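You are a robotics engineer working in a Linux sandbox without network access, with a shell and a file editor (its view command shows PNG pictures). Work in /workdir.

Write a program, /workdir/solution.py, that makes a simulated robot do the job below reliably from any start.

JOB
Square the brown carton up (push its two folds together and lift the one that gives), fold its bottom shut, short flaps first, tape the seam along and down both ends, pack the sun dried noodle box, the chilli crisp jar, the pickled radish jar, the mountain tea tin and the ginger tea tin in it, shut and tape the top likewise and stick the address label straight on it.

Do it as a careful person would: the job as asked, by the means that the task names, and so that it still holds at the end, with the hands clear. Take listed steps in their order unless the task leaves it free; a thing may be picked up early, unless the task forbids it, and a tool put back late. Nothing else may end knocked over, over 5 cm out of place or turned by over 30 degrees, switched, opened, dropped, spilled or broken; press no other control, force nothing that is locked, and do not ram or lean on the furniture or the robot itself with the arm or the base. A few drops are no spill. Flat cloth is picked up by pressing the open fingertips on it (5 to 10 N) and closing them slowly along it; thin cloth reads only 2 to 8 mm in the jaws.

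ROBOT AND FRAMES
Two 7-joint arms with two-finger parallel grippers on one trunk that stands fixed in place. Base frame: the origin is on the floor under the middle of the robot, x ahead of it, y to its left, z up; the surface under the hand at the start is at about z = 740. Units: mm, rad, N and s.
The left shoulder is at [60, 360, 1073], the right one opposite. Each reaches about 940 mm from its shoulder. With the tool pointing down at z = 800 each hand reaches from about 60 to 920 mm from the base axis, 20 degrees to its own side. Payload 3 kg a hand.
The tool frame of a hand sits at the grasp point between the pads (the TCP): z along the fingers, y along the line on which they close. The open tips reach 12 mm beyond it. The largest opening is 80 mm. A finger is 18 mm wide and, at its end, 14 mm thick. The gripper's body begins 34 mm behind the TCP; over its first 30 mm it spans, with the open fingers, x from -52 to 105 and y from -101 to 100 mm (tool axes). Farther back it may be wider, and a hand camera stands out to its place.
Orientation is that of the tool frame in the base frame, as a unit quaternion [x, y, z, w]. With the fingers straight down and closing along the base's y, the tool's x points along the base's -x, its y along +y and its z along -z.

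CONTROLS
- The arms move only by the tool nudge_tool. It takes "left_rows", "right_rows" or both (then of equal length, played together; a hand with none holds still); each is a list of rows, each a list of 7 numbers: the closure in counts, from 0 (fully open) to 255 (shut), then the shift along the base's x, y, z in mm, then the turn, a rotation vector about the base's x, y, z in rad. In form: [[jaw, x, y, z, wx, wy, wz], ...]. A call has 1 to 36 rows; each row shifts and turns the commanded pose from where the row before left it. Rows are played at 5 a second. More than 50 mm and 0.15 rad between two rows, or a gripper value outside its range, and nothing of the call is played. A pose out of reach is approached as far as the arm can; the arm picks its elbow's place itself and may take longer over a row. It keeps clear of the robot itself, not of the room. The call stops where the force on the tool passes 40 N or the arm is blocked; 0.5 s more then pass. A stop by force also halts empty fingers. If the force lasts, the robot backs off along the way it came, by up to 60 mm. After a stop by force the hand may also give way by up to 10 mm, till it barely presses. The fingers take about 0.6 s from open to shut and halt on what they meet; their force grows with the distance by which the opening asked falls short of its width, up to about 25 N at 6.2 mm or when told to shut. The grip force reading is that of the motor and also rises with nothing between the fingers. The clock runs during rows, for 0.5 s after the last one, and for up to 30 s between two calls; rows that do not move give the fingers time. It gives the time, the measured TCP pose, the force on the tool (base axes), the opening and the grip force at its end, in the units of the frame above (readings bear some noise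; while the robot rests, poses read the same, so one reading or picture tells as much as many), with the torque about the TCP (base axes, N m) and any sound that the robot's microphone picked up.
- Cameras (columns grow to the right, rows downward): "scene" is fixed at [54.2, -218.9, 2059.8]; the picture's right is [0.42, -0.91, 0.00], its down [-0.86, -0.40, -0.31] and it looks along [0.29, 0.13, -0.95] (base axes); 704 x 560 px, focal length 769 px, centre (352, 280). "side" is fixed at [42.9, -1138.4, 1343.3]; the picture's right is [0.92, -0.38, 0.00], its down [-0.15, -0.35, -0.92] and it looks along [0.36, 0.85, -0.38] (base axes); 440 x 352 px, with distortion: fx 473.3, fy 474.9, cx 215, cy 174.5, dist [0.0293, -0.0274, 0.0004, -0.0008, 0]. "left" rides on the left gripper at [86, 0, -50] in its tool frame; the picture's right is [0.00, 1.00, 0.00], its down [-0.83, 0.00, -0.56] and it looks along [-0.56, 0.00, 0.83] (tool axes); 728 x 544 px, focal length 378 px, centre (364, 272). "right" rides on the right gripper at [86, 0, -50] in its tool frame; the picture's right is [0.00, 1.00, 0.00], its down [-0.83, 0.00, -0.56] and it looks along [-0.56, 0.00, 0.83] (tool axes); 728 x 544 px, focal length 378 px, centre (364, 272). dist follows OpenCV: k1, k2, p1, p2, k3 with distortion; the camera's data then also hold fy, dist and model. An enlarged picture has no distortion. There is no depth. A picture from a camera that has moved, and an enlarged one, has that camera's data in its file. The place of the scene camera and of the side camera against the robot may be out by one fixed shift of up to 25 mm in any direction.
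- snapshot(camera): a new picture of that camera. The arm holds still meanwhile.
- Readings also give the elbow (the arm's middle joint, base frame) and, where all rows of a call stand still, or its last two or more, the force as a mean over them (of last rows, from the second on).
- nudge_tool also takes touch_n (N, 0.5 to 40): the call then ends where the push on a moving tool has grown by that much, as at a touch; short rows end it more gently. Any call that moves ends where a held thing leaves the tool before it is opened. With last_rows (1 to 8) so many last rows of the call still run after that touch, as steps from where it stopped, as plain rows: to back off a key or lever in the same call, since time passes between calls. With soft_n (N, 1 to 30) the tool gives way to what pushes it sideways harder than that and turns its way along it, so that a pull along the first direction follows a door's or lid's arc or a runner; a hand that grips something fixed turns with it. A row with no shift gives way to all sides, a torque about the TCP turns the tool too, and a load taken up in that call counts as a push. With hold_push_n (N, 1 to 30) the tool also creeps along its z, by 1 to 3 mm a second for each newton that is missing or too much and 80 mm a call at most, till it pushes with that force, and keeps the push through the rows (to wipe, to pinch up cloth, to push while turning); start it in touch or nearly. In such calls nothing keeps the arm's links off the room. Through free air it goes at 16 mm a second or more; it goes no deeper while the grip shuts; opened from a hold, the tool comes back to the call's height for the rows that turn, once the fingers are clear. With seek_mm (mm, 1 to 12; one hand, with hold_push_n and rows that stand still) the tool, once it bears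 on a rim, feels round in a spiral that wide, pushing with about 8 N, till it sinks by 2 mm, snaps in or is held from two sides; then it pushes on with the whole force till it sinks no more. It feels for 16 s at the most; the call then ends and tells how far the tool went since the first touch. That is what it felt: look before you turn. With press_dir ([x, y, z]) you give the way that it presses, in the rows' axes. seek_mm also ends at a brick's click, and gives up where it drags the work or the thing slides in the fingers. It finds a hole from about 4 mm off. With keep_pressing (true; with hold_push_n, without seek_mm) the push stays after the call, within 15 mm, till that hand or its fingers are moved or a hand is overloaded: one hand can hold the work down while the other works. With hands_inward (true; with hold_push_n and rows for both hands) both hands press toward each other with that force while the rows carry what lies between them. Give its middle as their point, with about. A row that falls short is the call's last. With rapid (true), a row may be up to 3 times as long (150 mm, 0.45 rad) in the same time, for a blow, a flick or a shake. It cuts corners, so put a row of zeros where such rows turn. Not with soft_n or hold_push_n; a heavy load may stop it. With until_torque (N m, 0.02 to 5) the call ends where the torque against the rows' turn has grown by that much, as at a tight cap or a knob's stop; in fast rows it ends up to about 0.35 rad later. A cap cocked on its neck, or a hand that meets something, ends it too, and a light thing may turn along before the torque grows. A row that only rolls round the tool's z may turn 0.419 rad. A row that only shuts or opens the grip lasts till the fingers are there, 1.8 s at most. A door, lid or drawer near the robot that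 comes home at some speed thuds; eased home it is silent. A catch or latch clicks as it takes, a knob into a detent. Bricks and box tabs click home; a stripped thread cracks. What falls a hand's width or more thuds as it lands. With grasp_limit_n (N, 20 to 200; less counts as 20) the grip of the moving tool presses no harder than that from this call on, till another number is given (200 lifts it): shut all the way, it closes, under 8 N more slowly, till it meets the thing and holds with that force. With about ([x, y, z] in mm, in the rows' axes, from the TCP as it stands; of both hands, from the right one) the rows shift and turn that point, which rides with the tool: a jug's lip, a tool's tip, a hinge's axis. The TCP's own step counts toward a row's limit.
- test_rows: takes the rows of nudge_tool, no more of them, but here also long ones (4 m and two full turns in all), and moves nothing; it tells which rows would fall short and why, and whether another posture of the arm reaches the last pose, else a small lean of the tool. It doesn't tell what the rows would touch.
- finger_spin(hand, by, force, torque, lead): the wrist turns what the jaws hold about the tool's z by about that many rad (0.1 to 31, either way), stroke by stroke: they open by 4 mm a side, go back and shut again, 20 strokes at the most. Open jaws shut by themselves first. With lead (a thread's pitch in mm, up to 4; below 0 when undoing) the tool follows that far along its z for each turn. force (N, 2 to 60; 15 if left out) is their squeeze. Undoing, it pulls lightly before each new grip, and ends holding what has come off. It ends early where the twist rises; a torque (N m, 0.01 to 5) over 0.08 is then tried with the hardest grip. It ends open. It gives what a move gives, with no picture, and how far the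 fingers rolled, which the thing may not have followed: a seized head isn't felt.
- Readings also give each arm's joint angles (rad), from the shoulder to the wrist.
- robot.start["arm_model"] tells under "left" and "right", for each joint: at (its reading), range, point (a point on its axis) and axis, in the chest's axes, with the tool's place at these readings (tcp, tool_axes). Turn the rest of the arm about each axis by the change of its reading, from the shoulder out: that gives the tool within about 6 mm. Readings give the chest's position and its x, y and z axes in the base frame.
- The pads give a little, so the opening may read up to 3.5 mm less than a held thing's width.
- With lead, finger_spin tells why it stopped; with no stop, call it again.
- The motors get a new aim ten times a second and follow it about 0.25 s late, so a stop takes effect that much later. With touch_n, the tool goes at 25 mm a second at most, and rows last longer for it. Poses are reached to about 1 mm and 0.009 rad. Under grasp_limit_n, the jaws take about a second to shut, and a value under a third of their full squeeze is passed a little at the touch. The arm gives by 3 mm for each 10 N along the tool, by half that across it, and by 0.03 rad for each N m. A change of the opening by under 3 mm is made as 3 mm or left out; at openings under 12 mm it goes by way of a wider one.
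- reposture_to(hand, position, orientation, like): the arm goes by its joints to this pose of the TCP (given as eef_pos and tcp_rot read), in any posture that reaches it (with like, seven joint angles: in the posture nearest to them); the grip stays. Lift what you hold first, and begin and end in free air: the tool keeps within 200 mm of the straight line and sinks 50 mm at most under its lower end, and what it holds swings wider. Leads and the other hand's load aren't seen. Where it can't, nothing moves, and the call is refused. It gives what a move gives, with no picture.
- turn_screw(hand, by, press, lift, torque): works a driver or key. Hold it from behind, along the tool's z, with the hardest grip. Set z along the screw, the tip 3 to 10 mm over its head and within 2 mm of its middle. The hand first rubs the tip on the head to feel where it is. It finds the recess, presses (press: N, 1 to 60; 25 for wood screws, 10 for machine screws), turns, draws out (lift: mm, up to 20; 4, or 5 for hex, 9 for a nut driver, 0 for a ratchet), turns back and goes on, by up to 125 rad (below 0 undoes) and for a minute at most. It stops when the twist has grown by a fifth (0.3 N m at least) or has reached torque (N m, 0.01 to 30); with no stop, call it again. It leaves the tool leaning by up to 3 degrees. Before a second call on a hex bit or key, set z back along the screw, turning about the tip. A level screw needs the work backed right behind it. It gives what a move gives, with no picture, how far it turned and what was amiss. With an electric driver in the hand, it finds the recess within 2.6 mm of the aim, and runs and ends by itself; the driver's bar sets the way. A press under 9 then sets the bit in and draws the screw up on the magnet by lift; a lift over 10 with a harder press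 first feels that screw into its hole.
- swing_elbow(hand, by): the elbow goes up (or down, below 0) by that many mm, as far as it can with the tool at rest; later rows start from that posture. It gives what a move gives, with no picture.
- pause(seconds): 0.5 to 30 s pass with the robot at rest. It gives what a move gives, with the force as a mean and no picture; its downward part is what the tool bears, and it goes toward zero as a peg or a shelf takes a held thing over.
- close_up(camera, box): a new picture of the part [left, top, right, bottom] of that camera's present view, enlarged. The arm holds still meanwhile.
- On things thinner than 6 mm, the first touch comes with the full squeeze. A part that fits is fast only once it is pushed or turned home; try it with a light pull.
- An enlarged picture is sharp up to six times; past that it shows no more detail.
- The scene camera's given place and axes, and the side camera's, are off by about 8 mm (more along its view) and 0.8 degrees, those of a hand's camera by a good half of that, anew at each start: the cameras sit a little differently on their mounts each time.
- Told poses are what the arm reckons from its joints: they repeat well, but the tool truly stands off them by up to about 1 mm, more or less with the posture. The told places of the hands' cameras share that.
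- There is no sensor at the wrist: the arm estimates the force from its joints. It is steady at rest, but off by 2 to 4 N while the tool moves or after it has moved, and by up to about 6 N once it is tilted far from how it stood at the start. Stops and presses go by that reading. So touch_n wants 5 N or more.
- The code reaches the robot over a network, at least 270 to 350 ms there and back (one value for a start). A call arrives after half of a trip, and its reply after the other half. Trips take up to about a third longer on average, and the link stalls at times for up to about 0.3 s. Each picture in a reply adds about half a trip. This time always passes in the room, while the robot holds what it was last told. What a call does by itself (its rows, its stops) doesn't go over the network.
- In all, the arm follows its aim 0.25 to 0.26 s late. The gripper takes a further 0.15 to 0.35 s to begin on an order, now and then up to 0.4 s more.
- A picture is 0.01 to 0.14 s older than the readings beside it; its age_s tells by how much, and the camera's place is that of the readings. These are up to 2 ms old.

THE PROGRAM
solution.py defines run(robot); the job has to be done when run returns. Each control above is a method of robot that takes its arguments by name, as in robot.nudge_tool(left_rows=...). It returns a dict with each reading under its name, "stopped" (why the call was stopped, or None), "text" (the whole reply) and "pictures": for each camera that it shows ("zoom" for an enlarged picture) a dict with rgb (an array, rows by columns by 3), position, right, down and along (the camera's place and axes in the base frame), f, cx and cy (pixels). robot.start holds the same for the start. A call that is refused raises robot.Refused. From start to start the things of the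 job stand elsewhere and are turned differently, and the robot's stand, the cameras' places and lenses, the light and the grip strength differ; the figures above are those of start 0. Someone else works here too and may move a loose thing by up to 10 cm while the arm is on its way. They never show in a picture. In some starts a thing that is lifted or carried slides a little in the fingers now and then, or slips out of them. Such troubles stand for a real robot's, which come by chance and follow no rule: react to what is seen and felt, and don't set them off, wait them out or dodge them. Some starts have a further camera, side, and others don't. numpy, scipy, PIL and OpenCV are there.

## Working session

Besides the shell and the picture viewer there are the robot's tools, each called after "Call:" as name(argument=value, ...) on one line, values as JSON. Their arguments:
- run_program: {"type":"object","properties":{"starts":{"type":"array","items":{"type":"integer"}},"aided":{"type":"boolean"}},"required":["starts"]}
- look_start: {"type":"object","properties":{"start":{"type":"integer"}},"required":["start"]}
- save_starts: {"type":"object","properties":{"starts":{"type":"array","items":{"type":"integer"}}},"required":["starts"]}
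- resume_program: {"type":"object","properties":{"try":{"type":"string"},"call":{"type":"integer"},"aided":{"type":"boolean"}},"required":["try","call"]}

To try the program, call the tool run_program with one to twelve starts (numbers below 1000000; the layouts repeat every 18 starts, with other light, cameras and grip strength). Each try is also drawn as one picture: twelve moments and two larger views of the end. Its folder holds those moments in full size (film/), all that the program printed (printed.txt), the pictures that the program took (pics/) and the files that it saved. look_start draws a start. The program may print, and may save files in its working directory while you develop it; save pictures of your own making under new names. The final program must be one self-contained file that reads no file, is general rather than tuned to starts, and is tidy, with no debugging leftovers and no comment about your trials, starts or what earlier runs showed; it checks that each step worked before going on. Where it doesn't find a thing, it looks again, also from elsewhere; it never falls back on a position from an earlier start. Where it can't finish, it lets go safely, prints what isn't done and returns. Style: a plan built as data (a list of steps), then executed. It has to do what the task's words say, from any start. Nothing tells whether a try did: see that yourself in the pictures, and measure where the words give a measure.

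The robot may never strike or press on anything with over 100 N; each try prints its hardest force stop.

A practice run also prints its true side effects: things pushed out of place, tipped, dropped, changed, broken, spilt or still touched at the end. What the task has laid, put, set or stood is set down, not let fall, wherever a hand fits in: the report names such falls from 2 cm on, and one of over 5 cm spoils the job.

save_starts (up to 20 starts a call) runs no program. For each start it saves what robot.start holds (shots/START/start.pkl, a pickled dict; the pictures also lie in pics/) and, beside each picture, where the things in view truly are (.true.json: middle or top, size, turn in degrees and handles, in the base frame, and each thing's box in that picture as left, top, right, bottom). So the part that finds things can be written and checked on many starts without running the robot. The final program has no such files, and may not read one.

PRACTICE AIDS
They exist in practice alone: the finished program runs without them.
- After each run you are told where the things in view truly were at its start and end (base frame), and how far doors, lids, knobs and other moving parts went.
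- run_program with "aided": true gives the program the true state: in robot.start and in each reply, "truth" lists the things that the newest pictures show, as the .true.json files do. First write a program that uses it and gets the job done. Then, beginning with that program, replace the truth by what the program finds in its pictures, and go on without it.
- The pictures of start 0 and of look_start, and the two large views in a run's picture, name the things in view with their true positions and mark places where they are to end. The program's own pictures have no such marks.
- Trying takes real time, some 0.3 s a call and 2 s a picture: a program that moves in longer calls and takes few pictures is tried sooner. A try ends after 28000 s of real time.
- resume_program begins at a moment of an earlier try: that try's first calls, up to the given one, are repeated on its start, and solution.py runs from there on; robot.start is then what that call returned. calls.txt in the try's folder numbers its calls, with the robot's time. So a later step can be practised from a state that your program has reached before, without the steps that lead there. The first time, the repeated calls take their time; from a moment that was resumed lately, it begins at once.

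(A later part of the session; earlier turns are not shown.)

```bash
cd /workdir && cat src/e_carton.py
```

```text
# ---------------------------------------------------------------- moves on the carton. Its frame has the origin in
# the middle of the walls, x across the seam and away from the robot, y along the seam, z toward the flaps at hand

BOTTOM_UP, UPRIGHT = TABLE + 119, TABLE + 50        # height of that origin
LID = 52                                            # outer face of the shut flaps
ACROSS = axes(-Z, Y)                                # fingers down, closing across the seam
CARD = (1.5, 8)                                     # what the jaws read on a flap


def placed(frame, moves):
    """The moves, given in the frame's axes, in those of the base."""
    def place(point):
        return (frame @ point[0], point[1]) if isinstance(point, tuple) else frame @ point
    return [move._replace(ways={h: [place(p) for p in way] for h, way in move.ways.items()}) for move in moves]


def from_above(moves):
    """The moves, with each hand coming down from the travelling height and going up to it again."""
    ways, out = strokes(moves), []
    for move in moves:
        fresh = {h: [raised(ways[h][0])] for h in move.ways if all(h not in m.ways for m in out)}
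        out += [Move(fresh), move] if fresh else [move]
    return out + [go(hand, raised(way[-1])) for hand, way in ways.items()]


def clear_of_table(carton, foot, head, gap):
    """The carton's pose, moved up or down till its lowest edge is `gap` over the table."""
    lowest = min(apply(carton, (x, 0, z))[2] for x in (-74, 74) for z in (-foot, head))
    return shift(z=TABLE + gap - lowest) @ carton


def square_up(flat):
    """The hands push the flat's two folds together and lift the right one; then the right hand hooks over it and
    bends the walls well past upright, so that they spring back square. Angles are those of the short walls."""
    def left_fold(angle):
        return flat @ shift(0, 170 - 100 * (cos_sin(40)[0] - cos_sin(np.clip(angle, 40, 90))[0]))

    def right_fold(angle, inward, down):
        c, s = cos_sin(angle)
        return vec(0, -200 - 140 * c - 4 * s + inward, 4 + 140 * s - down)

    def stop(angle, press):
        (c, s), tilt = cos_sin(angle), np.interp(angle, (15, 55), (0, 12))
        pose = touch((0, 0, np.interp(angle, (30, 60), (2, 5)) + 16 * cos_sin(tilt)[1]), turn(X, -tilt) @ ACROSS, (-8, 0, 12))
        knuckles = apply(pose, [(-52, 0, -42), (-52, 0, -80)]) - 4 * Z
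        return left_fold(angle) @ shift(0, max(4 * s, *(4 - knuckles @ (0, s, c)) / s) - press) @ pose

    def prise(hand, stage):
        angle, press = stage[:2]
        pose = stop(angle, press) if hand == 'left' else left_fold(angle) @ touch(
            right_fold(angle, press, np.interp(angle, (2, 60), (7, 10))), ACROSS, (8, 0, 12))
        return shift(z=sum(stage[2:])) @ pose, 0

    def hook(angle, inward, down=1):
        return left_fold(angle) @ touch(right_fold(angle, inward, down - 4), turn(X, 15) @ DOWN, (0, -30, -4))

    def opening(hand, angle):
        press = np.interp(angle, (12, 27), (4, 2))
        return stop(angle, press) if hand == 'left' else hook(angle, press, np.interp(angle, (88, 102), (1, 5)))

    return from_above([
        both(prise, (2, -7, 80)), both(prise, (2, -7, 20)), both(prise, (2, -7), step=5, guard=15), both(prise, (2, 9.5), step=1.5),
        both(prise, *[(a, np.interp(a, (6, 14, 25), (9.5, 4.5, 2.5))) for a in range(3, 41)]),
        go('right', prise('right', (40, -4)), prise('right', (20, -14)), prise('right', (20, -14, 90)), step=10),
        go('right', (hook(12, -12, -70), 64), hook(12, -12, -10), hook(12, -12), step=20),
        both(opening, *range(12, 103, 3), step=10),
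        go('left', stop(102, -15), step=5), go('left', shift(z=150) @ stop(102, -30)),
        go('right', *[hook(a, 0, 5) for a in range(104, 125, 2)], step=10),
        go('right', *[hook(a, 0, 4) for a in np.arange(124.5, 138, 0.5)], touch=8, wait=6),
        go('right', *[hook(a, 0, np.interp(a, (75, 95, 125), (-10, 0, 3))) for a in range(125, 74, -5)], step=10),
        go('right', hook(75, -40, -70), step=20)])


def stand_up(lying, goal, hand, camera):
    """Takes the lying carton by its upper long flap and stands it at the goal with that flap up."""
    foot, pitch = goal[2, 3] - TABLE, 35

    def rolled(angle):
        return lying @ shift(-74, 0, -foot) @ turn(Y, angle) @ shift(74, 0, foot)

    def on_flap(carton, skew=0):
        return carton @ shift(72, 0, 100) @ turn(Y, skew) @ axes(-Z, camera * Y)

    start, end = on_flap(lying, pitch), on_flap(goal)
    lift = [(on_flap(rolled(a), pitch - a), 7 + 28 * math.tan(math.radians(pitch - a))) for a in range(0, pitch + 1, 5)]
    carry = [on_flap(clear_of_table(blend(rolled(pitch), goal, s), foot, 119, 14)) for s in np.linspace(0, 1, 9)]
    return from_above([go(hand, (shift(*lying[:3, 2] * 30) @ start, 80), step=30), go(hand, start, step=30),
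                       go(hand, lift[0]), go(hand, *lift[1:], step=8), go(hand, (lift[-1][0], 0), width=CARD),
                       go(hand, *carry, step=20, width=CARD), go(hand, end, step=4), go(hand, (end, 40))])


def squeezed(start, way, across, opening, leans):
    """Both hands press the sides of their fingers on the ends of the carton at `start` and lead it along the way."""
    def at_end(hand, frame, room, lift=0):
        lean = leans[HANDS.index(hand)]
        return shift(z=lift) @ frame @ shift(across, SIDE[hand] * (114 + room), 33) @ turn(Y, lean) @ axes(-Z, SIDE[hand] * Y)

    return from_above([both(lambda hand, lift: (at_end(hand, start, 18, lift), opening), 90),
                       both(lambda hand, room: at_end(hand, start, room), 18, step=15),
                       both(lambda hand, room: at_end(hand, start, room), -3.5, step=4),
                       both(lambda hand, frame: at_end(hand, frame, -3.5), *way, step=8),
                       both(lambda hand, room: at_end(hand, way[-1], room), 18 if opening else 45, step=8)])


def carries(carton, goal):
    way = [shift(z=14) @ blend(carton, goal, s) for s in np.linspace(0, 1, 9)] + [goal]
    return [squeezed(carton, way, across, opening, (lean, lean)) for across, opening, lean in ((0, 70, 0), (25, 50, 9))]


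def tip_over(carton, lying, leans, roll=66):
    """The hands roll the bottom-up carton most of the way; then its edge drags on the table and it turns in the grip."""
    def leaning(angle):
        return lying @ turn(Y, 180) @ shift(74, 0, -48) @ turn(Y, angle - 90) @ shift(-74, 0, 48)

    def slipped(angle):
        return leaning(angle) @ shift(-52, 0, 33) @ turn(Y, roll - angle) @ shift(52, 0, -33)

    ahead = shift(*lying[:3, 2] * 50) @ leaning(roll)
    way = [clear_of_table(blend(carton, ahead, s), 119, LID, 10) for s in np.linspace(0, 1, 13)]
    return squeezed(carton, way + [slipped(a) for a in np.linspace(roll, 90, 7)], -52, 0, leans)


def fold_short_flap(carton, hand, side, peak=108):
    """The shut fingers take a short flap by its free edge and crease it past the flat."""
    def on_edge(angle, press):
        c, s = cos_sin(angle)
        return shift(-28, side * (102 - 71 * s + 4 * c), 56 + 71 * c + 4 * s - press) @ DOWN

    return from_above(placed(carton, [
        go(hand, (on_edge(0, -7), 0)), go(hand, on_edge(0, 3.5), step=3),
        go(hand, *[on_edge(a, 3.5) for a in np.linspace(0, peak, 19)[1:]], step=8, wait=8),
        go(hand, *[on_edge(a, 0) for a in np.linspace(peak, 45, 6)[1:]], on_edge(45, -70), step=20)]))


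def bend_flaps(carton, first, last, far=None, splay=0, wait=0):
    """Both hands push the short flaps, or the long ones with the hand `far` on the far one, from one angle to
    another. Angles count outward from upright. The hands lean away from each other by `splay`."""
    def on_flap(hand, stage):
        angle, lift = stage
        flap = turn(Z, 90 * SIDE[hand]) @ shift(102, 0, 44) if far is None else turn(Z, 180 * (hand != far)) @ shift(72, 0, 48)
        (c, s), lean = cos_sin(angle), max(0, 14 - 0.1 * angle)
        on_edge = push * (angle - lean) < 0
        place = (71 if on_edge else 60) * vec(s, 0, c) - 2 * push * vec(c, 0, -s) + lift * Z
        corner = 8 * push * np.sign(cos_sin(angle - lean)[0]), 0, 0 if on_edge else 12
        return carton @ flap @ touch(place, turn(Y, lean) @ turn(X, -splay * SIDE[far or hand]) @ axes(-Z, X), corner), 0

    push = np.sign(last - first)
    start, release = first - 12 * push, last - 30 * push
    return from_above([both(on_flap, (start, 60)), both(on_flap, (start, 0), step=20),
                       both(on_flap, *[(a, 0) for a in np.linspace(start, last, 25)[1:]], step=10, wait=wait),
                       both(on_flap, *[(a, 0) for a in np.linspace(last, release, 6)[1:]], (release, 110), step=15)])


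def fold_long_flaps(carton, hand, pitch, far, near, crease):
    """This hand rolls each long flap in by its end, from these angles, while the other holds down what is folded."""
    holder, end = OTHER[hand], SIDE[hand]

    def pinch(side, angle, out=0):
        c, s = cos_sin(pitch)
        return (shift(70 * side, 0, 48) @ turn(Y, -angle * side) @ shift(2 * side, end * (91 + out), 54)
                @ axes(vec(0, -end * c, -s), Z))

    def roll(side, start):
        return [go(hand, (pinch(side, start, 70), 60), step=30), go(hand, pinch(side, start), step=20),
                go(hand, (pinch(side, start), 0), width=CARD), go(hand, *[pinch(side, a) for a in np.linspace(start, 60, 13)[1:]])]

    def leave(side):
        return [go(hand, (pinch(side, 60), 12)), go(hand, pinch(side, 60, 70), step=15)]

    def on_far_flap(height):
        return touch((36, -60 * end, LID + height), turn(Y, 25) @ DOWN, (-8, 0, 12))

    def on_short_flaps(height):
        return shift(-38, 0, 56 + height) @ DOWN

    def on_both(height, aside=0):
        return shift(aside, -70 * end, 60 + height) @ axes(-Z, -end * Y)

    return from_above(placed(carton, [
        go(holder, (on_short_flaps(60), 80)), go(holder, on_short_flaps(0), step=10), *roll(1, -far),
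        go(holder, on_short_flaps(104)), go(holder, (on_far_flap(95), 0), on_far_flap(40)),
        go(holder, on_far_flap(21), step=8), *leave(1), go(holder, on_far_flap(-1), step=6), *roll(-1, -near),
        go(holder, on_far_flap(80), step=30), go(holder, (on_both(85, 10), 80), on_both(68, 10), step=30),
        go(holder, on_both(48, 10), (on_both(40, 5), 66), (on_both(30), 50), step=5, guard=18), *leave(-1),
        go(holder, on_both(-1), step=6, wait=crease), go(holder, on_both(75), step=15)]))


DROOP = 19                                          # the tape gun sags till its handle lies on the hand's camera
GUN_IN_HAND = turn(Y, DROOP)                        # gun axes: x toward the handle's tail, z toward the plate
GRASP = 75.0                                        # from the roll's middle to the jaws, along the handle
HANDLE = (17, 30)
ROLLER = vec(-103 - GRASP, -34.4, 0)
GUN_BODY = np.array(beads((121, 0, 0), (-2, 0, 0), 19, 6) + beads((-142, -15, -12), (-172, -28, -12), 19, 2)
                    + beads((-142, -15, 12), (-172, -28, 12), 19, 2)
                    + [[30 * math.cos(a) - GRASP, 30 * math.sin(a) + 27, 0, 34] for a in np.arange(6) * math.pi / 3])
GUN_BODY[:, :3] = apply(GUN_IN_HAND, GUN_BODY[:, :3])


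def gun_pose(along, height, slope):
    """The roller's axis `along` the pull, which runs toward -y; the handle rises at `slope` over the pull."""
    c, s = cos_sin(slope)
    return touch((0, -along, height), axes(-X, vec(0, -c, s)), ROLLER) @ np.linalg.inv(GUN_IN_HAND)


def holder_pose(along, height, aside=0):
    """One open finger on each long flap; as `aside` goes to 1 the hand turns and leans toward the robot."""
    return shift(0, -along, LID + height) @ turn(Z, 40 * aside) @ turn(X, -25 * aside) @ ACROSS @ shift(-8, 0, -12)


def gun_grasp(gun, lean, above=0):
    """`gun` has its origin under the roll's middle and its x toward the roller."""
    return gun @ shift(-GRASP, -27.3, 29 + above) @ DOWN @ turn(Y, -lean)


def take_gun(gun, lean):
    grasp = gun_grasp(gun, lean)
    return from_above([go('right', (gun_grasp(gun, lean, 150), 80)),
                       go('right', (gun_grasp(gun, lean, 55), 50)), go('right', grasp, step=15, guard=12),
                       go('right', (grasp, 0), squeeze=GENTLE, width=HANDLE),
                       go('right', gun_grasp(gun, lean, 100), step=10, wait=1.5, width=HANDLE)])


def put_gun(gun, lean):
    """The sagging roller end meets the table first; the gun then levels itself in the jaws as they go down."""
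    grasp = gun_grasp(gun, lean, 0.5)
    return from_above([go('right', gun_grasp(gun, lean, 110), step=20), go('right', grasp, step=6),
                       go('right', (grasp, 50)), go('right', gun_grasp(gun, lean, 70), step=15)])


def hold_lid(carton):
    """The left hand presses both long flaps shut and leans out of the gun's way."""
    return placed(carton, [
        go('left', (holder_pose(62, 150), 80)), go('left', holder_pose(62, 70)),
        go('left', holder_pose(62, 40), (holder_pose(62, 25), 64), (holder_pose(62, 8), 50), step=5, guard=20),
        go('left', *[holder_pose(62, 5 - 6 * s, s) for s in (0, 0.25, 0.5, 0.75, 1)], step=8),
        go('left', holder_pose(62, -5, 1), step=8)])


def lay_tape(carton, first, last):
    """Up one end, along the seam and down the other end, with the handle at slopes from `first` to `last`."""
    def gun(*points, step=4, **options):
        return go('right', *[gun_pose(*point) for point in points], step=step, **options)

    def cut(closer, **options):
        return gun((108 - closer, 10, last), (112 - closer, 10, 40), (112 - closer, 10, 54), step=8, **options)

    def holder(along, height, back=0):
        return shift(-back) @ holder_pose(along, height, 1)

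    return placed(carton, [
        gun((-135, 100, 105), step=45), gun((-135, 40, first), (-124, 13, first), step=20),
        gun((-108, 13, first), (-104, 44, first), step=3, sound='rip'), gun((-121, 46, first), (-121, 68, 105), step=8),
        gun((-96, 68, 95), (-93, 60, 95), (-84, 60, 95)),
        go('left', holder(62, 30), step=10), go('left', holder(40, 38, 130), step=25, slack=35),
        go('left', holder(-20, 50, 150), step=25, slack=35),
        gun((0, 60, 85), (80, 60, 72), step=8, sound='rip'),
        go('left', holder(-65, 35, 100), holder(-65, 25), step=25), go('left', holder(-65, -5), step=6),
        gun((102, 60, 70), (124, 61, 65)), gun((124, 58, last), (122, 42, last), step=15),
        gun((111, 42, last), (108, 11, last), step=3, sound='rip'),
        cut(0), cut(7, unless='snap'), cut(14, unless='snap', sound='snap'),
        gun((140, 10, 45), (160, 130, 65), step=20), go('left', holder(-65, 60), step=15)])


# ---------------------------------------------------------------- moves on the goods

def drag(hand, start, end, spread):
    """The fingertips bear down on a thing's top, at the pose `start`, and slide it over the table."""
    way = [blend(start, end, share) for share in np.linspace(0, 1, 5)]
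    return from_above([go(hand, (shift(z=80) @ start, 80)), go(hand, (shift(z=2) @ start, spread), step=15),
                       go(hand, *[start] * 8, push=6), go(hand, *way, step=5, push=6), go(hand, shift(z=60) @ end, step=15)])


def pick(hand, grasp, width):
    return [go(hand, (shift(z=110) @ grasp, 80)), go(hand, (shift(z=55) @ grasp, width + 13), step=30),
            go(hand, grasp, step=10, guard=10), go(hand, (grasp, 0), squeeze=GENTLE, width=(width - 7, width + 4))]


def set_down(hand, release, width, height, aside=(0, 0)):
    """The thing comes down `aside` of its place at first, to pass its neighbour."""
    entry, held = shift(*aside, 32) @ release, (width - 7, width + 4)
    return [go(hand, raised(entry, height), step=20, width=held), go(hand, entry, shift(z=16) @ release, step=5, guard=14, width=held),
            go(hand, shift(z=-1) @ release, step=2, touch=8), go(hand, (release, width + 5), stay=True),
            go(hand, shift(z=60) @ release, step=10, squeeze=FIRM), go(hand, (shift(z=130) @ release, 80))]


def transfer(hand, grasp, width, out, height, release, aside):
    """Picks up a thing of that width, draws it `out`, carries it with the TCP at that height and sets it down."""
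    free = shift(*out, 3) @ grasp
    return from_above(pick(hand, grasp, width) + [go(hand, free, step=4), go(hand, raised(free, height), step=20)]
                      + set_down(hand, release, width, height, aside))


# ---------------------------------------------------------------- moves on the label. Its frame has x along it, toward
# the feeder; the fingers pinch the near end and point along the label, sloping down by `pitch`

def label_pinch(along, height, pitch, camera):
    c, s = cos_sin(pitch)
    return touch((along, 0, height), axes(vec(c, 0, -s), camera * Y), (0, 0, 12))


def peel_label(label, hand, camera):
    def pinch(back=0, up=0):
        return label @ label_pinch(-39 - back, 74 + up, 37, camera)

    return from_above([go(hand, (pinch(55, 90), 80)), go(hand, (pinch(40), 36), step=20), go(hand, pinch(), step=5, guard=10),
                       go(hand, (pinch(), 0)), go(hand, pinch(-36, 70), step=3), go(hand, pinch(-20, 130), step=10)])


LABEL_BODY = np.array(beads((0, 0, 45), (0, 0, 75), 32, 2))


def lay_label(place, hand, camera):
    """The free end meets the lid first and the rest bends down after it; the other hand holds it as the fingers slide off."""
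    def pinch(height, back=0):
        return label_pinch(50 - math.sqrt(86 ** 2 - min(height, 66) ** 2) - back, height, 45, camera)

    def press(height):
        return touch((30 + max(0, height - 10), 0, height), turn(Y, 28) @ axes(-Z, X), (8, 0, 12))

    other = OTHER[hand]
    return from_above(placed(place, [
        go(hand, (pinch(140), 0)), go(hand, pinch(85), step=15), go(hand, *[pinch(h) for h in range(67, 15, -3)], step=4),
        go(other, (press(75), 22)), go(other, press(10), step=15), go(other, press(-6), step=1.5, touch=6),
        go(hand, (pinch(17), 12)), go(hand, pinch(17, 28), step=2), go(hand, pinch(70, 70), step=15),
        go(other, press(10), press(75), step=15)]))


def press_label(label, hand, yaw):
    """The fingertips dab the label down from its middle outward, along its centre and then along its edges."""
    def over(along, height):
        return label @ stand(along, 0, yaw, height + 12) @ DOWN

    dabs = [over(along, height) for along in (0, -20, -40, 20, 40) for height in (6, 1, -4, -4, -4, 6)]
    return from_above([go(hand, (over(0, 60), 0)), go(hand, over(0, 6), step=10, guard=10), go(hand, *dabs, step=10),
                       go(hand, (dabs[0], 32)), go(hand, *dabs, step=10)])
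```

```bash
cd /workdir && cat src/g_job.py
```

```text
# ---------------------------------------------------------------- what is known about the work

BODIES = {name: [(shift(z=KINDS[name].size[2]), KINDS[name].size['jar' in name:])] for name in GOODS}
BODIES.update({
    'gun': [(shift(z=29), (50, 29)), (shift(-125, -27.3, 29), (65, 13, 17)), (shift(75, -45, 29), (40, 28, 29))],
    'label': [(shift(33, 0, 37.5), (60, 60, 37.5)), (shift(z=74), (50, 31, 1))],
    'leaflet': [(shift(48, 0, 133) @ turn(Y, 20), (5, 210, 141))],
    'flat': [(shift(z=7), (118, 169, 7))]})
STRAIGHT = (0, 0, 0, 0)             # angles of the left, right, far and near flaps


def bodies(name, pose):
    return [(pose @ offset, half) for offset, half in BODIES[name]]


def is_standing(carton):
    return carton[2, 2] > 0.5


def carton_boxes(carton, flaps):
    if not is_standing(carton):
        return [(carton, (74, 104, 119))]
    height = carton[2, 3] - TABLE
    return [(carton @ shift(z=-height) @ offset, half) for offset, half in standing_boxes(height, *flaps)]


def filling(boxes):
    return np.vstack([cloud(box) for box in boxes])


def lying_at(pose):
    return stand(*pose[:2, 3], yaw_of(pose), TABLE + 74) @ turn(Y, -90)


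def look_pose(target, bearing, elevation, range_):
    """The tool pose from which the hand's camera looks at the target."""
    c, s = cos_sin(elevation)
    camera = shift(*target) @ turn(Z, bearing) @ shift(-range_ * c, 0, range_ * s)
    return camera @ turn(Y, elevation - 56) @ DOWN @ shift(-86, 0, 50)


class Task(NamedTuple):
    """Something to be done on the carton."""
    variants: object                # gives the lists of moves that would do it, for a pose of the carton
    flaps: tuple = STRAIGHT         # the most room that the flaps take meanwhile
    touching: tuple = WORK
    loads: dict = {}


class Held(NamedTuple):
    hand: str
    name: str
    way_back: list


class Job:
    def __init__(self, robot):
        self.rig, self.eyes = Rig(robot), Eyes()
        self.at = {}                                # the poses of the things on the table
        self.table = self.half_width = None
        self.bench = None                           # where the flat is to be squared up
        self.carton, self.flaps = None, STRAIGHT
        self.bound = []                             # the pose that it is being brought to, if any
        self.shut = False                           # whether its bottom is taped
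        self.skew = 0                               # of its walls, when it was last seen lying
        self.views = []                             # the last ones that showed it
        self.pinch = None                           # the hand that holds the label, and the side of its camera
        self.barred = []                            # poses of the carton at which the present step was out of reach
        self.held = None                            # a hand, the thing that it holds, and moves that put it back

    def note(self, name, pose):
        self.at[name], self.rig.things[name] = pose, bodies(name, pose)

    def forget(self, name):
        del self.at[name], self.rig.things[name]

    def note_carton(self, pose, flaps):
        self.carton, self.flaps, self.rig.things['carton'] = pose, tuple(flaps), carton_boxes(pose, flaps)

    @property
    def goods(self):
        return [name for name in GOODS if name in self.at]

    def on_table(self, points):
        return apply(np.linalg.inv(self.table), points)

    def inset(self, points):
        """How far the outermost of the points lies inside the table's near and side edges."""
        x, y, _ = self.on_table(points).T
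        return min(x.min(), self.half_width - np.abs(y).max())

    # ------------------------------------------------------------ looking

    def snap(self, hand):
        return View(hand, self.rig.robot.snapshot(camera=hand)['pictures'][hand])

    def look(self, hand, poses):
        """A view from the first of the poses that is easy to reach, as a list; empty if none can be reached."""
        if self.pinch and hand in self.pinch:
            return []
        try:
            self.rig.perform([[go(hand, (pose, 80))] for pose in poses], ())
        except OutOfReach:
            return []
        return [self.snap(hand)]

    def look_round(self, target, bearing=50, range_=430):
        """A view of the target from each hand. Things that have been moved meanwhile are noted."""
        views = [view for hand in HANDS for view in self.look(hand, [
            look_pose(target, -SIDE[hand] * (bearing + aside), elevation, range_)
            for elevation in (56, 68) for aside in (0, -15, 15, -30, 30)])]
        for name in [name for name in GOODS + ('gun', 'label') if name in self.at]:
            self.track(views, name, 30)
        return views

    def seek(self, views, name, frame, size):
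        """Seeks a thing before the leaflet and apart from the things that are known."""
        def allowed(points):
            before = apply(np.linalg.inv(self.at['leaflet']), points)
            free = (before[..., 0] < -15) | (np.abs(before[..., 1]) > 225)
            for other in set(self.at) & {'gun', *GOODS} - {name}:
                apart = 200 if other == 'gun' and name in GOODS else 42
                free &= np.linalg.norm(points[..., :2] - self.at[other][:2, 3], axis=-1) > apart
            return free
        return find(self.eyes, views, name, frame, size, allowed)

    def track(self, views, name, least=0):
        """Notes where the thing is now, if that is at least so far from its last place. False if it isn't seen."""
        sight = self.seek(views, name, self.at[name], 2 * [140 + 1.3 * np.abs(KINDS[name].parts[0][:, :2]).max()])
        moved = distance(sight.pose, self.at[name])
        seen = sight.support > (0.3 if moved < 20 else 0.6)
        if seen and moved >= least:
            self.note(name, sight.pose)
        return seen

    def see(self, name):
        """Looks at a thing from both hands, and from elsewhere till they show it."""
        views = []
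        for bearing in (50, 20, 80):
            views += self.look_round(self.at[name][:3, 3], bearing, 430 if name in ('flat', 'gun') else 330)
            if self.track(views[-2:], name) or self.track(views, name):
                return self.at[name]
        raise Trouble('the %s is not to be seen' % name)

    def fit_carton(self, views, pose, flaps):
        if is_standing(pose):
            shape, further, doubt = standing_parts(pose[2, 3] - TABLE), flaps, np.where(np.less(flaps, -30), 2, 20)
        else:
            shape, further, doubt = lying_parts(self.shut), [0], [30]
        return find_carton(self.eyes, views, shape, np.r_[pose[:2, 3], yaw_of(pose), further], np.r_[30, 30, 15, doubt])

    def see_carton(self, flaps, poses=None):
        """Notes how the carton stands or lies, which should be like one of the poses, and how its flaps lean."""
        views, poses = [], poses or [self.carton]
        for bearing, range_ in ((50, 430), (25, 480), (75, 480)):
            views += self.look_round(vec(*np.mean(poses, axis=0)[:2, 3], TABLE + 90), bearing, range_)
            sight, pose = max(((self.fit_carton(views, pose, flaps), pose) for pose in poses), key=lambda fit: fit[0].support)
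            if sight.support > 0.5:
                self.views, self.bound = views, []
                if is_standing(pose):
                    return self.note_carton(stand(*sight.values[:3], pose[2, 3]), sight.values[3:])
                self.skew = sight.values[3]
                return self.note_carton(lying_at(sight.pose), STRAIGHT)
        raise Trouble('the carton is not to be seen as it should be')

    def bring(self, moves, goal, flaps=STRAIGHT):
        """Plays moves that bring the carton to the goal, and looks where they left it."""
        try:
            self.rig.play(moves)
        except Trouble as trouble:
            self.bound = [] if isinstance(trouble, OutOfReach) else [goal]
            raise
        self.note_carton(goal, flaps)
        self.see_carton(flaps)

    def approach(self, name, plan, options, touching=WORK):
        """Hovers over a thing till a look confirms its place. Gives the best option and the rest of its moves."""
        for _ in range(4):
            planned = self.at[name]
            index, moves = self.rig.prepare([plan(planned, *option) for option in options], touching + (name,))
            self.rig.play(moves[:2])
            if not self.track([self.snap(*moves[0].ways)], name):
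                self.see(name)
            elif distance(planned, self.at[name]) < 10:
                return options[index], plan(self.at[name], *options[index])[2:]
        raise Trouble('the %s is not to be seen' % name)

    # ------------------------------------------------------------ choosing places for the carton

    def ease(self, tasks, carton, floor, enough):
        """The score of the hardest of the tasks with the carton at that pose."""
        things, loads = dict(self.rig.things), self.rig.loads
        score = enough
        if any(distance(pose, carton) < 20 for pose in self.barred):
            return -1
        for task in tasks:
            self.rig.things['carton'], self.rig.loads = carton_boxes(carton, task.flaps), task.loads
            score = min(score, (gap(self.rig.boxes(task.touching + WORK), filling(self.rig.things['carton'])) - 2) / 40)
            if score > floor:
                score = min(score, self.rig.choose(task.variants(carton), task.touching, floor, score)[0])
            if score <= floor:
                break
        self.rig.things, self.rig.loads = things, loads
        return score

    def station(self, tasks, near, later=()):
        """A pose on the table, not far from the given one, at which the tasks are easy, if possible the later ones too."""
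        poses = [stand(x, y, yaw, near[2, 3]) for x in range(380, 800, 20) for y in range(-360, 60, 25)
                 for yaw in np.arange(-45, 50, 7.5)]
        poses = [pose for pose in poses if self.inset(apply(pose, [(-72, 0, 0), (0, 104, 0), (0, -104, 0)])) > 8]
        poses.sort(key=lambda pose: distance(pose, near))
        for wanted, candidates, floor in [([*later, *tasks], poses[:200], 0.13)] * bool(later) + [(tasks, poses[::2], 0)]:
            best = floor, None
            for count, pose in enumerate(candidates):
                if best[1] is not None and best[0] >= 0.24 - 0.0006 * count:
                    break
                score = self.ease(wanted, pose, best[0], 0.24)
                best = (score, pose) if score > best[0] else best
            if best[1] is not None:
                return best[1]
        raise OutOfReach('there is no place for the carton where the arms can work on it')

    def stage(self, tasks, near, least=0):
        """Brings the standing carton to where the tasks are easy, unless they score over `least` where it is."""
        for limit in (least, least / 2, 0):
            if self.ease(tasks, self.carton, limit, 0.15) > limit:
                return
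            if max(self.flaps) > -25:
                continue
            carried = Task(lambda goal: carries(self.carton, goal), self.flaps)
            goal = self.station(tasks + [carried], stand(*near, self.carton[2, 3]))
            self.bring(self.rig.prepare(carried.variants(goal))[1], goal, self.flaps)

    def do(self, task):
        try:
            self.rig.perform(task.variants(self.carton), task.touching)
        except OutOfReach:
            self.barred.append(self.carton)
            raise

    # ------------------------------------------------------------ letting go

    def put_back(self):
        self.rig.perform([self.held.way_back], tuple(self.rig.things))
        self.held, self.rig.loads = None, {}

    def withdraw(self):
        """Takes the hands off the work, whatever they were doing."""
        rig = self.rig
        if self.held:
            hand, name, _ = self.held
            rig.nudge(go(hand, rig.aim[hand], wait=1))
            if rig.jaws[hand] or rig.width(hand) < 15:
                self.note(name, stand(*rig.aim[hand][:2, 3], yaw_of(self.at[name])))
                self.held, rig.loads = None, {}
        for hand in HANDS:
            here = rig.aim[hand]
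            if not (self.held and hand == self.held.hand) and rig.jaws[hand] == 0 and rig.width(hand) > 1:
                rig.nudge(go(hand, (here, rig.width(hand) + 10), squeeze=FIRM))
                rig.nudge(go(hand, here @ shift(z=-40), step=10, slack=40))
        for hand in HANDS[::-1] * 2:
            try:
                rig.park(hand)
            except Trouble:
                continue
        if self.held:
            self.put_back()

    def review(self):
        """Looks what a failed step has done to the carton."""
        if self.carton is not None:
            self.see_carton(self.flaps, [self.carton] + self.bound)
```

```bash
cd /workdir && cat src/h_steps.py
```

```text
# ---------------------------------------------------------------- steps: looking over the table and making room

def survey(job):
    """Finds everything, and how the cameras sit on their mounts."""
    rig, eyes = job.rig, job.eyes
    rig.things['unseen'] = [(shift(1300, 0, 700), (680, 3000, 305))]
    views = [view for hand in HANDS for view in job.look(hand, [shift(340, 200 * SIDE[hand], 1170) @ DOWN])]
    flat = find(eyes, views, 'flat')
    for hand in HANDS[::-1]:
        for bearing in (0, 90, -90, 180):
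            views += job.look(hand, [look_pose(flat.pose[:3, 3], flat.values[2] + bearing + aside, elevation, 430)
                                     for elevation in (62, 72) for aside in (0, 25, -25)])
    flat = eyes.fit(views, BROWN, lambda: KINDS['flat'].parts, flat.values, (20, 20, 10), (14, 8, 5, 3, 2.5), True)
    table = find_table(eyes, views, flat.pose)
    job.table, job.half_width = table.pose, table.values[3]
    sights = {'flat': flat, 'leaflet': find_leaflet(eyes, views, job.table)}
    for name in ('flat', 'leaflet', 'gun', 'label') + GOODS:
        sight = sights.get(name) or job.seek(views, name, job.table @ shift(200), (300, job.half_width + 60))
        if sight.support < 0.2:
            raise Trouble('the %s is not to be seen' % name)
        job.note(name, sight.pose)
    jars = sorted((job.at[name] for name in GOODS[1:3]), key=lambda jar: -eyes.chart(views, RED, 50, jar, (30, 30), 3)[1][..., 0].mean())
    for name, jar in zip(GOODS[1:3], jars):
        job.note(name, jar)
    del rig.things['unseen']


WORK_STRIP = 168                    # the carton needs the table up to this far left of its middle
NOODLES = GOODS[0]


def grip_width(name):
    return 2 * KINDS[name].size[1]


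def grip(name, yaw=0, offset=0):
    """The tool's pose in the frame of one of the goods. It is held by its top, since the hand does not fit into the carton."""
    return shift(z=42 if name == NOODLES else 58) @ turn(Z, yaw) @ shift(offset) @ DOWN


def yaws(name):
    return sorted(range(-180, 180, max(30, KINDS[name].period)), key=abs)


def grips(name):
    return [(yaw, offset) for offset in ((0, 11, -11) if 'tin' in name else (0,)) for yaw in yaws(name)]


def grip_room(name, poses, boxes):
    """For each pose of one of the goods, the room between the boxes and the hand in its best grip."""
    hand = np.vstack([fingers(grip_width(name) + 13), HAND_BODY[:9:4]])
    centres = apply(np.reshape(poses, (-1, 1, 4, 4)) @ [grip(name, *way) for way in grips(name) if way[0] >= 0], hand[:, :3])
    return np.min([box_distance(box, centres, hand[:, 3]).min(-1) for box in boxes], axis=0).max(1)


def drawn_out(job):
    """Where the noodle box has to be for the hand to fit between it and the leaflet; None if it is there."""
    leaflet, box = job.at['leaflet'], job.at[NOODLES]
    missing = apply(np.linalg.inv(leaflet), box[:3, 3])[0] + 87
    return shift(*-leaflet[:3, 0] * missing) @ box if missing > 9 else None


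def can_stand(job, lying):
    """Whether a hand could take the carton that lies so and stand it up."""
    goal = stand(*lying[:2, 3], yaw_of(lying), UPRIGHT)
    return job.rig.choose(standing_up(lying).variants(goal), WORK + GOODS, 0.12, 0.12)[1] is not None


def standing_up(lying):
    return Task(lambda goal: [stand_up(lying, goal, hand, camera) for hand in HANDS for camera in (1, -1)])


def choose_bench(job):
    """Picks the place for squaring up: the flat's own, or a better one near it."""
    flat, noodles = job.at['flat'], drawn_out(job)
    fixed = job.rig.boxes(WORK + GOODS) + ([] if noodles is None else bodies(NOODLES, noodles))
    places = [job.table @ stand(x, y, yaw, 0) for x in range(80, 200, 15) for y in range(-20, 90, 15) for yaw in (0, -10)]
    best = -0.1, None
    for place in sorted([flat] + places, key=lambda place: distance(place, flat)):
        cost = 0 if place is flat else 0.03 + 0.001 * distance(place, flat)
        floor = max(0, best[0] + cost)
        if floor < 0.2 and gap(fixed, filling(bodies('flat', place))) > 5 and can_stand(job, lying_at(place)):
            score = min(0.2, job.rig.rate(square_up(place), WORK + GOODS, floor)[0])
            best = (score - cost, place) if score > floor else best
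    if best[1] is None:
        raise OutOfReach('there is no place to square the carton up')
    job.bench = best[1]


def arrangement(job):
    """A few moves, as (name, goal), that put the goods out of the way and leave room for the hand at each."""
    path = [box for share in np.linspace(0, 1, 4) for box in bodies('flat', blend(job.at['flat'], job.bench, share))]
    needed = np.vstack([sweep(square_up(job.bench)), sweep(take_gun(job.at['gun'], 0)), filling(path)])
    needed, fixed = needed[needed[:, 2] - needed[:, 3] < TABLE + 80], job.rig.boxes(WORK + GOODS)
    wider = 0.6 * (-170 - job.table[1, 3])
    strip, overhang = (job.table @ shift(250, wider / 2), (250, WORK_STRIP + wider / 2, 120)), (job.at['label'], (50, 31, 999))

    def aside(name, pose):
        return gap([strip], filling(bodies(name, pose))) > 0 and gap(bodies(name, pose), needed) > 7

    def handy(name, pose):
        own = filling(bodies(name, pose))
        return (job.inset(own[:, :3]) > 8 and gap(fixed + [overhang], own) > 12 and grip_room(name, pose, fixed + [strip])[0] > 4 and any(
            all(315 < np.linalg.norm((p[:3, 3] - arm.shoulder)[:2]) < 760 for p in (pose, job.at[name])) for arm in job.rig.arms.values()))

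    def spots(name, turns, sides):
        poses = [job.table @ stand(x, side * y, yaw, 0) for side in sides for x in range(33, 300, 10)
                 for y in range(166, 350, 10) for yaw in turns]
        return np.array([pose for pose in poses if aside(name, pose) and handy(name, pose)]).reshape(-1, 4, 4)

    def others(at, names):
        return [box for name in names for box in bodies(name, at[name])]

    def attempt(goal):
        at, moves, tightest = dict(job.at), [], 12
        for name in map(str, rng.permutation(small)):
            blocks = NOODLES not in stay and min(grip_room(NOODLES, goal, bodies(name, at[name]))[0],
                                                 gap(bodies(NOODLES, goal), filling(bodies(name, at[name])))) < 8
            if name not in stay or blocks or rng.random() < 0.1:
                near = others(at, set(job.goods) - {name})
                room = np.min([box_distance(box, small_spots[:, :3, 3] + 20 * Z, 25) for box in near + bodies(NOODLES, goal)], axis=0)
                k = np.argmax(np.minimum(room, rng.uniform(8, 30)) + rng.uniform(0, 3, len(room)))
                tightest = min(tightest, room[k], *grip_room(name, [at[name], small_spots[k]], near + fixed))
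                at[name] = small_spots[k]
                moves.append((name, at[name]))
        at[NOODLES] = goal
        moves += [(NOODLES, goal)] * (NOODLES not in stay)
        for k, name in enumerate(job.goods):
            tightest = min(tightest, *grip_room(name, at[name], others(at, job.goods[k + 1:]) + fixed + [strip]))
        return tightest, moves

    rng, small = np.random.default_rng(0), [name for name in job.goods if name != NOODLES]
    stay = [name for name in job.goods if aside(name, job.at[name])]
    small_spots = spots('ginger tin', [0], [1])
    long_spots = [job.at[NOODLES]] if NOODLES in stay else spots(NOODLES, (0, 90), (1, -1))
    attempts = [attempt(long_spots[k % len(long_spots)]) for k in range(800)] if len(small_spots) and len(long_spots) else []
    attempts = [(tightest - sum(2 + 0.002 * distance(job.at[name], goal) for name, goal in moves), moves)
                for tightest, moves in attempts if tightest > 3]
    if not attempts:
        raise OutOfReach('there is no room to put the goods aside')
    return max(attempts, key=lambda attempt: attempt[0])[1]


def good_moves(job, name, goals, height, aside=(0, 0)):
    """A plan for `approach`, and its options, that takes one of the goods to one of these poses at that height."""
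    def plan(pose, hand, way, goal):
        under = min(0, box_distance((job.at['label'], (50, 31, 999)), pose[:3, 3], 36))
        return transfer(hand, pose @ grip(name, *way), grip_width(name), 1.5 * under * job.at['label'][:2, 0],
                        height + grip(name)[2, 3], goal @ grip(name, 0, way[1]), aside)

    def fits(way):
        return gap(job.rig.things.get('carton', []), sweep(pick('left', job.at[name] @ grip(name, *way), 60))) > 4

    options = [(hand, way, goal) for way in filter(fits, grips(name)) for goal in goals for hand in HANDS]
    return plan, sorted(options, key=lambda o: distance(job.at[name] @ grip(name, *o[1]), o[2] @ grip(name)) + 30 * abs(o[1][1]))


def move_good(job, name, *destination):
    rig = job.rig
    (hand, way, goal), moves = job.approach(name, *good_moves(job, name, *destination))
    rig.play(moves[:3])
    job.held = Held(hand, name, from_above(set_down(hand, rig.aim[hand], grip_width(name), TABLE + 150)))
    rig.play(moves[3:])
    job.held = None
    return goal


def clear_goods(job):
    for name, goal in arrangement(job):
        if name != NOODLES or drawn_out(job) is None:
            reach = np.hypot(*KINDS[name].size[:2])
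            track = np.linspace([*job.at[name][:2, 3], TABLE + 60, reach], [*goal[:2, 3], TABLE + 60, reach], 40)
            height = 32 if gap(job.rig.boxes(WORK + (name,)), track) > 8 else 83
            job.note(name, move_good(job, name, [goal @ turn(Z, yaw) for yaw in yaws(name)], TABLE + height))


def slide_flat(job):
    for _ in range(4):
        flat = job.see('flat')
        if distance(flat, job.bench) < 7:
            job.bench = flat
            return
        pressed = [shift(z=24) @ turn(Z, yaw) @ DOWN for yaw in (0, 90, -90)]
        job.rig.perform([drag(hand, flat @ tool, job.bench @ tool, 70) for tool in pressed for hand in HANDS[::-1]], WORK + (NOODLES,))
        job.note('flat', job.bench)
    raise Trouble('the flat does not slide')


def draw_out_noodles(job):
    def plan(box, hand, yaw):
        tool = shift(z=52) @ turn(Z, yaw) @ DOWN
        return drag(hand, box @ tool, goal @ tool, 60)

    for _ in range(3):
        goal = drawn_out(job)
        if goal is None:
            return
        job.rig.play(job.approach(NOODLES, plan, [(hand, yaw) for hand in HANDS for yaw in (90, -90)])[1])
        job.note(NOODLES, goal)
        job.see(NOODLES)
    raise Trouble('the noodle box does not slide')


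# ---------------------------------------------------------------- steps on the carton

def square(job):
    if 'flat' in job.at:
        slide_flat(job)
        clear_goods(job)
        job.rig.perform([square_up(job.bench)])
        job.forget('flat')
        job.note_carton(lying_at(job.bench), STRAIGHT)
        job.see_carton(STRAIGHT)
    if abs(job.skew) > 20:
        raise Trouble('the walls are not square')


SPREAD, SHORT_DOWN, LID_DOWN, SHUT = (75, 75, 68, 68), (-62, -62, 0, 0), (-87, -87, -45, -45), (-90,) * 4
SHORT_FLAPS = [Task(lambda carton, side=side: [fold_short_flap(carton, hand, side) for hand in HANDS[::side]]) for side in (-1, 1)]
TAPE = Task(lambda carton: [from_above(hold_lid(carton) + lay_tape(carton, 122, 22))], LID_DOWN, WORK + ('gun',), {'right': GUN_BODY})
GRIPPING = Task(lambda carton: carries(carton, carton))
EASY = {BOTTOM_UP: (415, -150, -30), UPRIGHT: (430, -220, -8)}      # x, y and yaw about which the arms work best
EASY_TAPING, EASY_TIPPING = (410, -150, -30), (470, -145, -5)
LEANS = (0, 8, -8, 16)                              # of the hand that takes the gun


def bending(first, last, long, wait=0):
    hands = [('right', 13), ('left', 0), ('left', 13)] if long else [(None, 0)]
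    widest = max(first, last)
    return Task(lambda carton: [bend_flaps(carton, first, last, far, splay, wait) for far, splay in hands],
                (*SPREAD[:2], widest, widest) if long else (widest, widest, 0, 0))


def long_flaps(far=0, near=0, crease=0):
    return Task(lambda carton: [fold_long_flaps(carton, hand, pitch, far, near, crease) for pitch in (0, 15) for hand in HANDS])


def taping(job):
    return [Task(lambda carton: [take_gun(job.at['gun'], lean) for lean in LEANS], LID_DOWN, ('table', 'gun')), TAPE]


def do(job, task):
    job.stage([task], EASY[round(job.carton[2, 3])])
    job.do(task)


def stand_carton(job, height, tasks):
    standing = standing_up(job.carton)
    if not is_standing(job.carton):
        goal = job.station(tasks + [standing], stand(*EASY[height], height), taping(job) + [GRIPPING])
        job.bring(job.rig.prepare(standing.variants(goal))[1], goal)


def stand_bottom_up(job):
    stand_carton(job, BOTTOM_UP, [long_flaps()] + SHORT_FLAPS)


def fold_short_bottom_flaps(job):
    for task in SHORT_FLAPS:
        do(job, task)
    job.see_carton(SHORT_DOWN)


def fold_long(job, crease):
    do(job, long_flaps(*job.flaps[2:], crease))
    job.see_carton(LID_DOWN)


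def settle_gun(rig):
    """Bobs the hand till the gun's handle darkens the camera, and then grips it hard."""
    here = rig.aim['right']
    for _ in range(4):
        if rig.robot.snapshot(camera='right')['pictures']['right']['rgb'][:200, 300:520].mean() < 12:
            return rig.nudge(go('right', here, squeeze=FIRM, wait=1, width=HANDLE))
        rig.nudge(go('right', *[shift(z=-49) @ here, here] * 4, step=50))
    raise Trouble('the gun does not settle in the hand')


def tape(job):
    rig = job.rig
    job.stage(taping(job), EASY_TAPING, 0.12)
    (lean,), moves = job.approach('gun', take_gun, [(lean,) for lean in LEANS], ('table',))
    rig.play(moves)
    rig.loads, job.held = TAPE.loads, Held('right', 'gun', put_gun(job.at['gun'], lean))
    settle_gun(rig)
    job.do(TAPE)
    job.put_back()
    job.see_carton(SHUT)


def tip(job):
    def fits(place):
        return (job.inset(apply(place, [(-108, 90, 0), (-108, -90, 0)])) > 0
                and gap(job.rig.boxes(WORK), cloud((place @ shift(-20), (150, 104, 110)))) > 8 and can_stand(job, lying_at(place)))

    def options(carton):
        places = filter(fits, (carton, carton @ shift(40)))
        return [(lying_at(place), leans) for place in places for leans in ((0, 0), (-20, 3))]

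    def variants(carton):
        return [tip_over(carton, *option) for option in options(carton)]

    job.shut = True
    if is_standing(job.carton):
        job.stage([Task(variants, job.flaps)], EASY_TIPPING, 0.08)
        index, moves = job.rig.prepare(variants(job.carton))
        job.bring(moves, options(job.carton)[index][0])


SLOTS = dict(zip(GOODS, [(0, 0, -30), (32, -49, -42), (-32, -49, -42), (32, 49, -42), (-32, 49, -42)]))


def slot(carton, name):
    """The destination of one of the goods in the carton. The jaws close along the seam."""
    goals = [carton @ shift(*SLOTS[name]) @ turn(Z, yaw) for yaw in (0, 180)]
    return goals, TABLE + 135, 5 * np.sign(SLOTS[name][1]) * carton[:2, 1]


def stand_upright(job):
    def packing(name):
        def variants(carton):
            plan, options = good_moves(job, name, *slot(carton, name))
            return [plan(job.at[name], *option) for option in options]
        return Task(variants, SPREAD, WORK + GOODS)

    stand_carton(job, UPRIGHT, [bending(0, 140, False), bending(0, 130, True), long_flaps(19, 19)._replace(touching=WORK + GOODS)]
                 + [packing(name) for name in job.goods])


def spread_flaps(job):
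    do(job, bending(0, 140, False))
    do(job, bending(0, 130, True))
    job.see_carton(SPREAD)


def packed(job, name):
    """Whether the last look at the carton showed this one of the goods in its place."""
    kind = KINDS[name]
    chart = job.eyes.chart(job.views, kind.mark or kind.colour, 2 * kind.size[2] + 6, job.carton @ shift(*SLOTS[name][:2], -50), (15, 12), 3)[1]
    print('   packed', name, round(chart[..., 0].mean(), 2))
    return chart[..., 0].mean() > 0.3


def pack(job, name):
    if not packed(job, name):
        move_good(job, name, *slot(job.carton, name))
        job.see_carton(job.flaps)
        if not packed(job, name):
            raise Trouble('it is not to be seen in the carton')
    job.forget(name)


def fold_short_top_flaps(job):
    do(job, bending(max(job.flaps[:2]), -103, False, 20))
    do(job, bending(max(job.flaps[2:]), 0, True, 20))
    job.see_carton(SHORT_DOWN)


def laying(hand, camera):
    """The label is to lie along the seam, in the middle of one half of the lid."""
    return Task(lambda carton: [lay_label(carton @ stand(35 * half, 0, -90 * SIDE[hand], LID), hand, camera) for half in (-1, 1)],
                SHUT, WORK, {hand: LABEL_BODY})


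def peel(job):
    rig = job.rig
    ways = [(hand, camera) for hand in HANDS for camera in (1, -1)]
    ways = [way for way in ways if rig.rate(peel_label(job.at['label'], *way), WORK + ('label',))[0] > 0]
    job.stage([Task(lambda carton: [moves for way in ways for moves in laying(*way).variants(carton)], SHUT)], EASY[UPRIGHT], 0.08)
    way, moves = job.approach('label', peel_label, [max(ways, key=lambda way: job.ease([laying(*way)], job.carton, 0, 0.3))])
    rig.play(moves)
    job.pinch = way


def see_label(job):
    """Its pose on the lid."""
    job.see_carton(SHUT)
    sheet, lid = block((-50, -31, 102), (50, 31, 102.5)), job.carton @ stand(0, 0, 90, -50)
    guess = job.eyes.spot(job.views, solid(WHITE), 102, [sheet], [sheet * 1.25], lid, (60, 60), range(-20, 21, 5))
    sight = job.eyes.fit(job.views, WHITE, lambda: [sheet], guess[:3], (20, 20, 10))
    print('   label', guess, sight, (np.linalg.inv(lid) @ sight.pose)[:2, 3], wrap(sight.values[2] - yaw_of(lid)))
    if sight.support < 0.4:
        raise Trouble('the label is not to be seen on the lid')
    return sight.pose @ shift(z=102)


def stick(job):
    task = laying(*job.pinch)
    job.rig.loads = task.loads
    job.do(task)
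    job.rig.loads, job.pinch = {}, None


def press(job):
    label = see_label(job)
    job.rig.perform([press_label(label, hand, yaw) for hand in HANDS for yaw in (0, 180)])
    skew = abs(wrap(yaw_of(see_label(job)) - yaw_of(job.carton), 90))
    if skew > 6:
        print('the label is %.0f degrees askew' % skew)


def stand_clear(job):
    for hand in HANDS:
        job.rig.park(hand)


PLAN = [
    ('look over the table', survey),
    ('choose a place for squaring up', choose_bench),
    ('put the goods aside', clear_goods),
    ('slide the flat into place', slide_flat),
    ('draw the noodle box away from the leaflet', draw_out_noodles),
    ('put the noodle box aside', clear_goods),
    ('square the carton up', square),
    ('stand it bottom up', stand_bottom_up),
    ('fold the short bottom flaps', fold_short_bottom_flaps),
    ('fold the long bottom flaps', fold_long, 10),
    ('tape the bottom', tape),
    ('tip the carton over', tip),
    ('stand it upright', stand_upright),
    ('spread the top flaps', spread_flaps),
    *[('pack the ' + name, pack, name) for name in GOODS],
    ('fold the short top flaps', fold_short_top_flaps),
    ('fold the long top flaps', fold_long, 60),
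    ('tape the top', tape),
    ('peel the label off', peel),
    ('stick it on the lid', stick),
    ('press it down', press),
    ('take the hands away', stand_clear),
]
```

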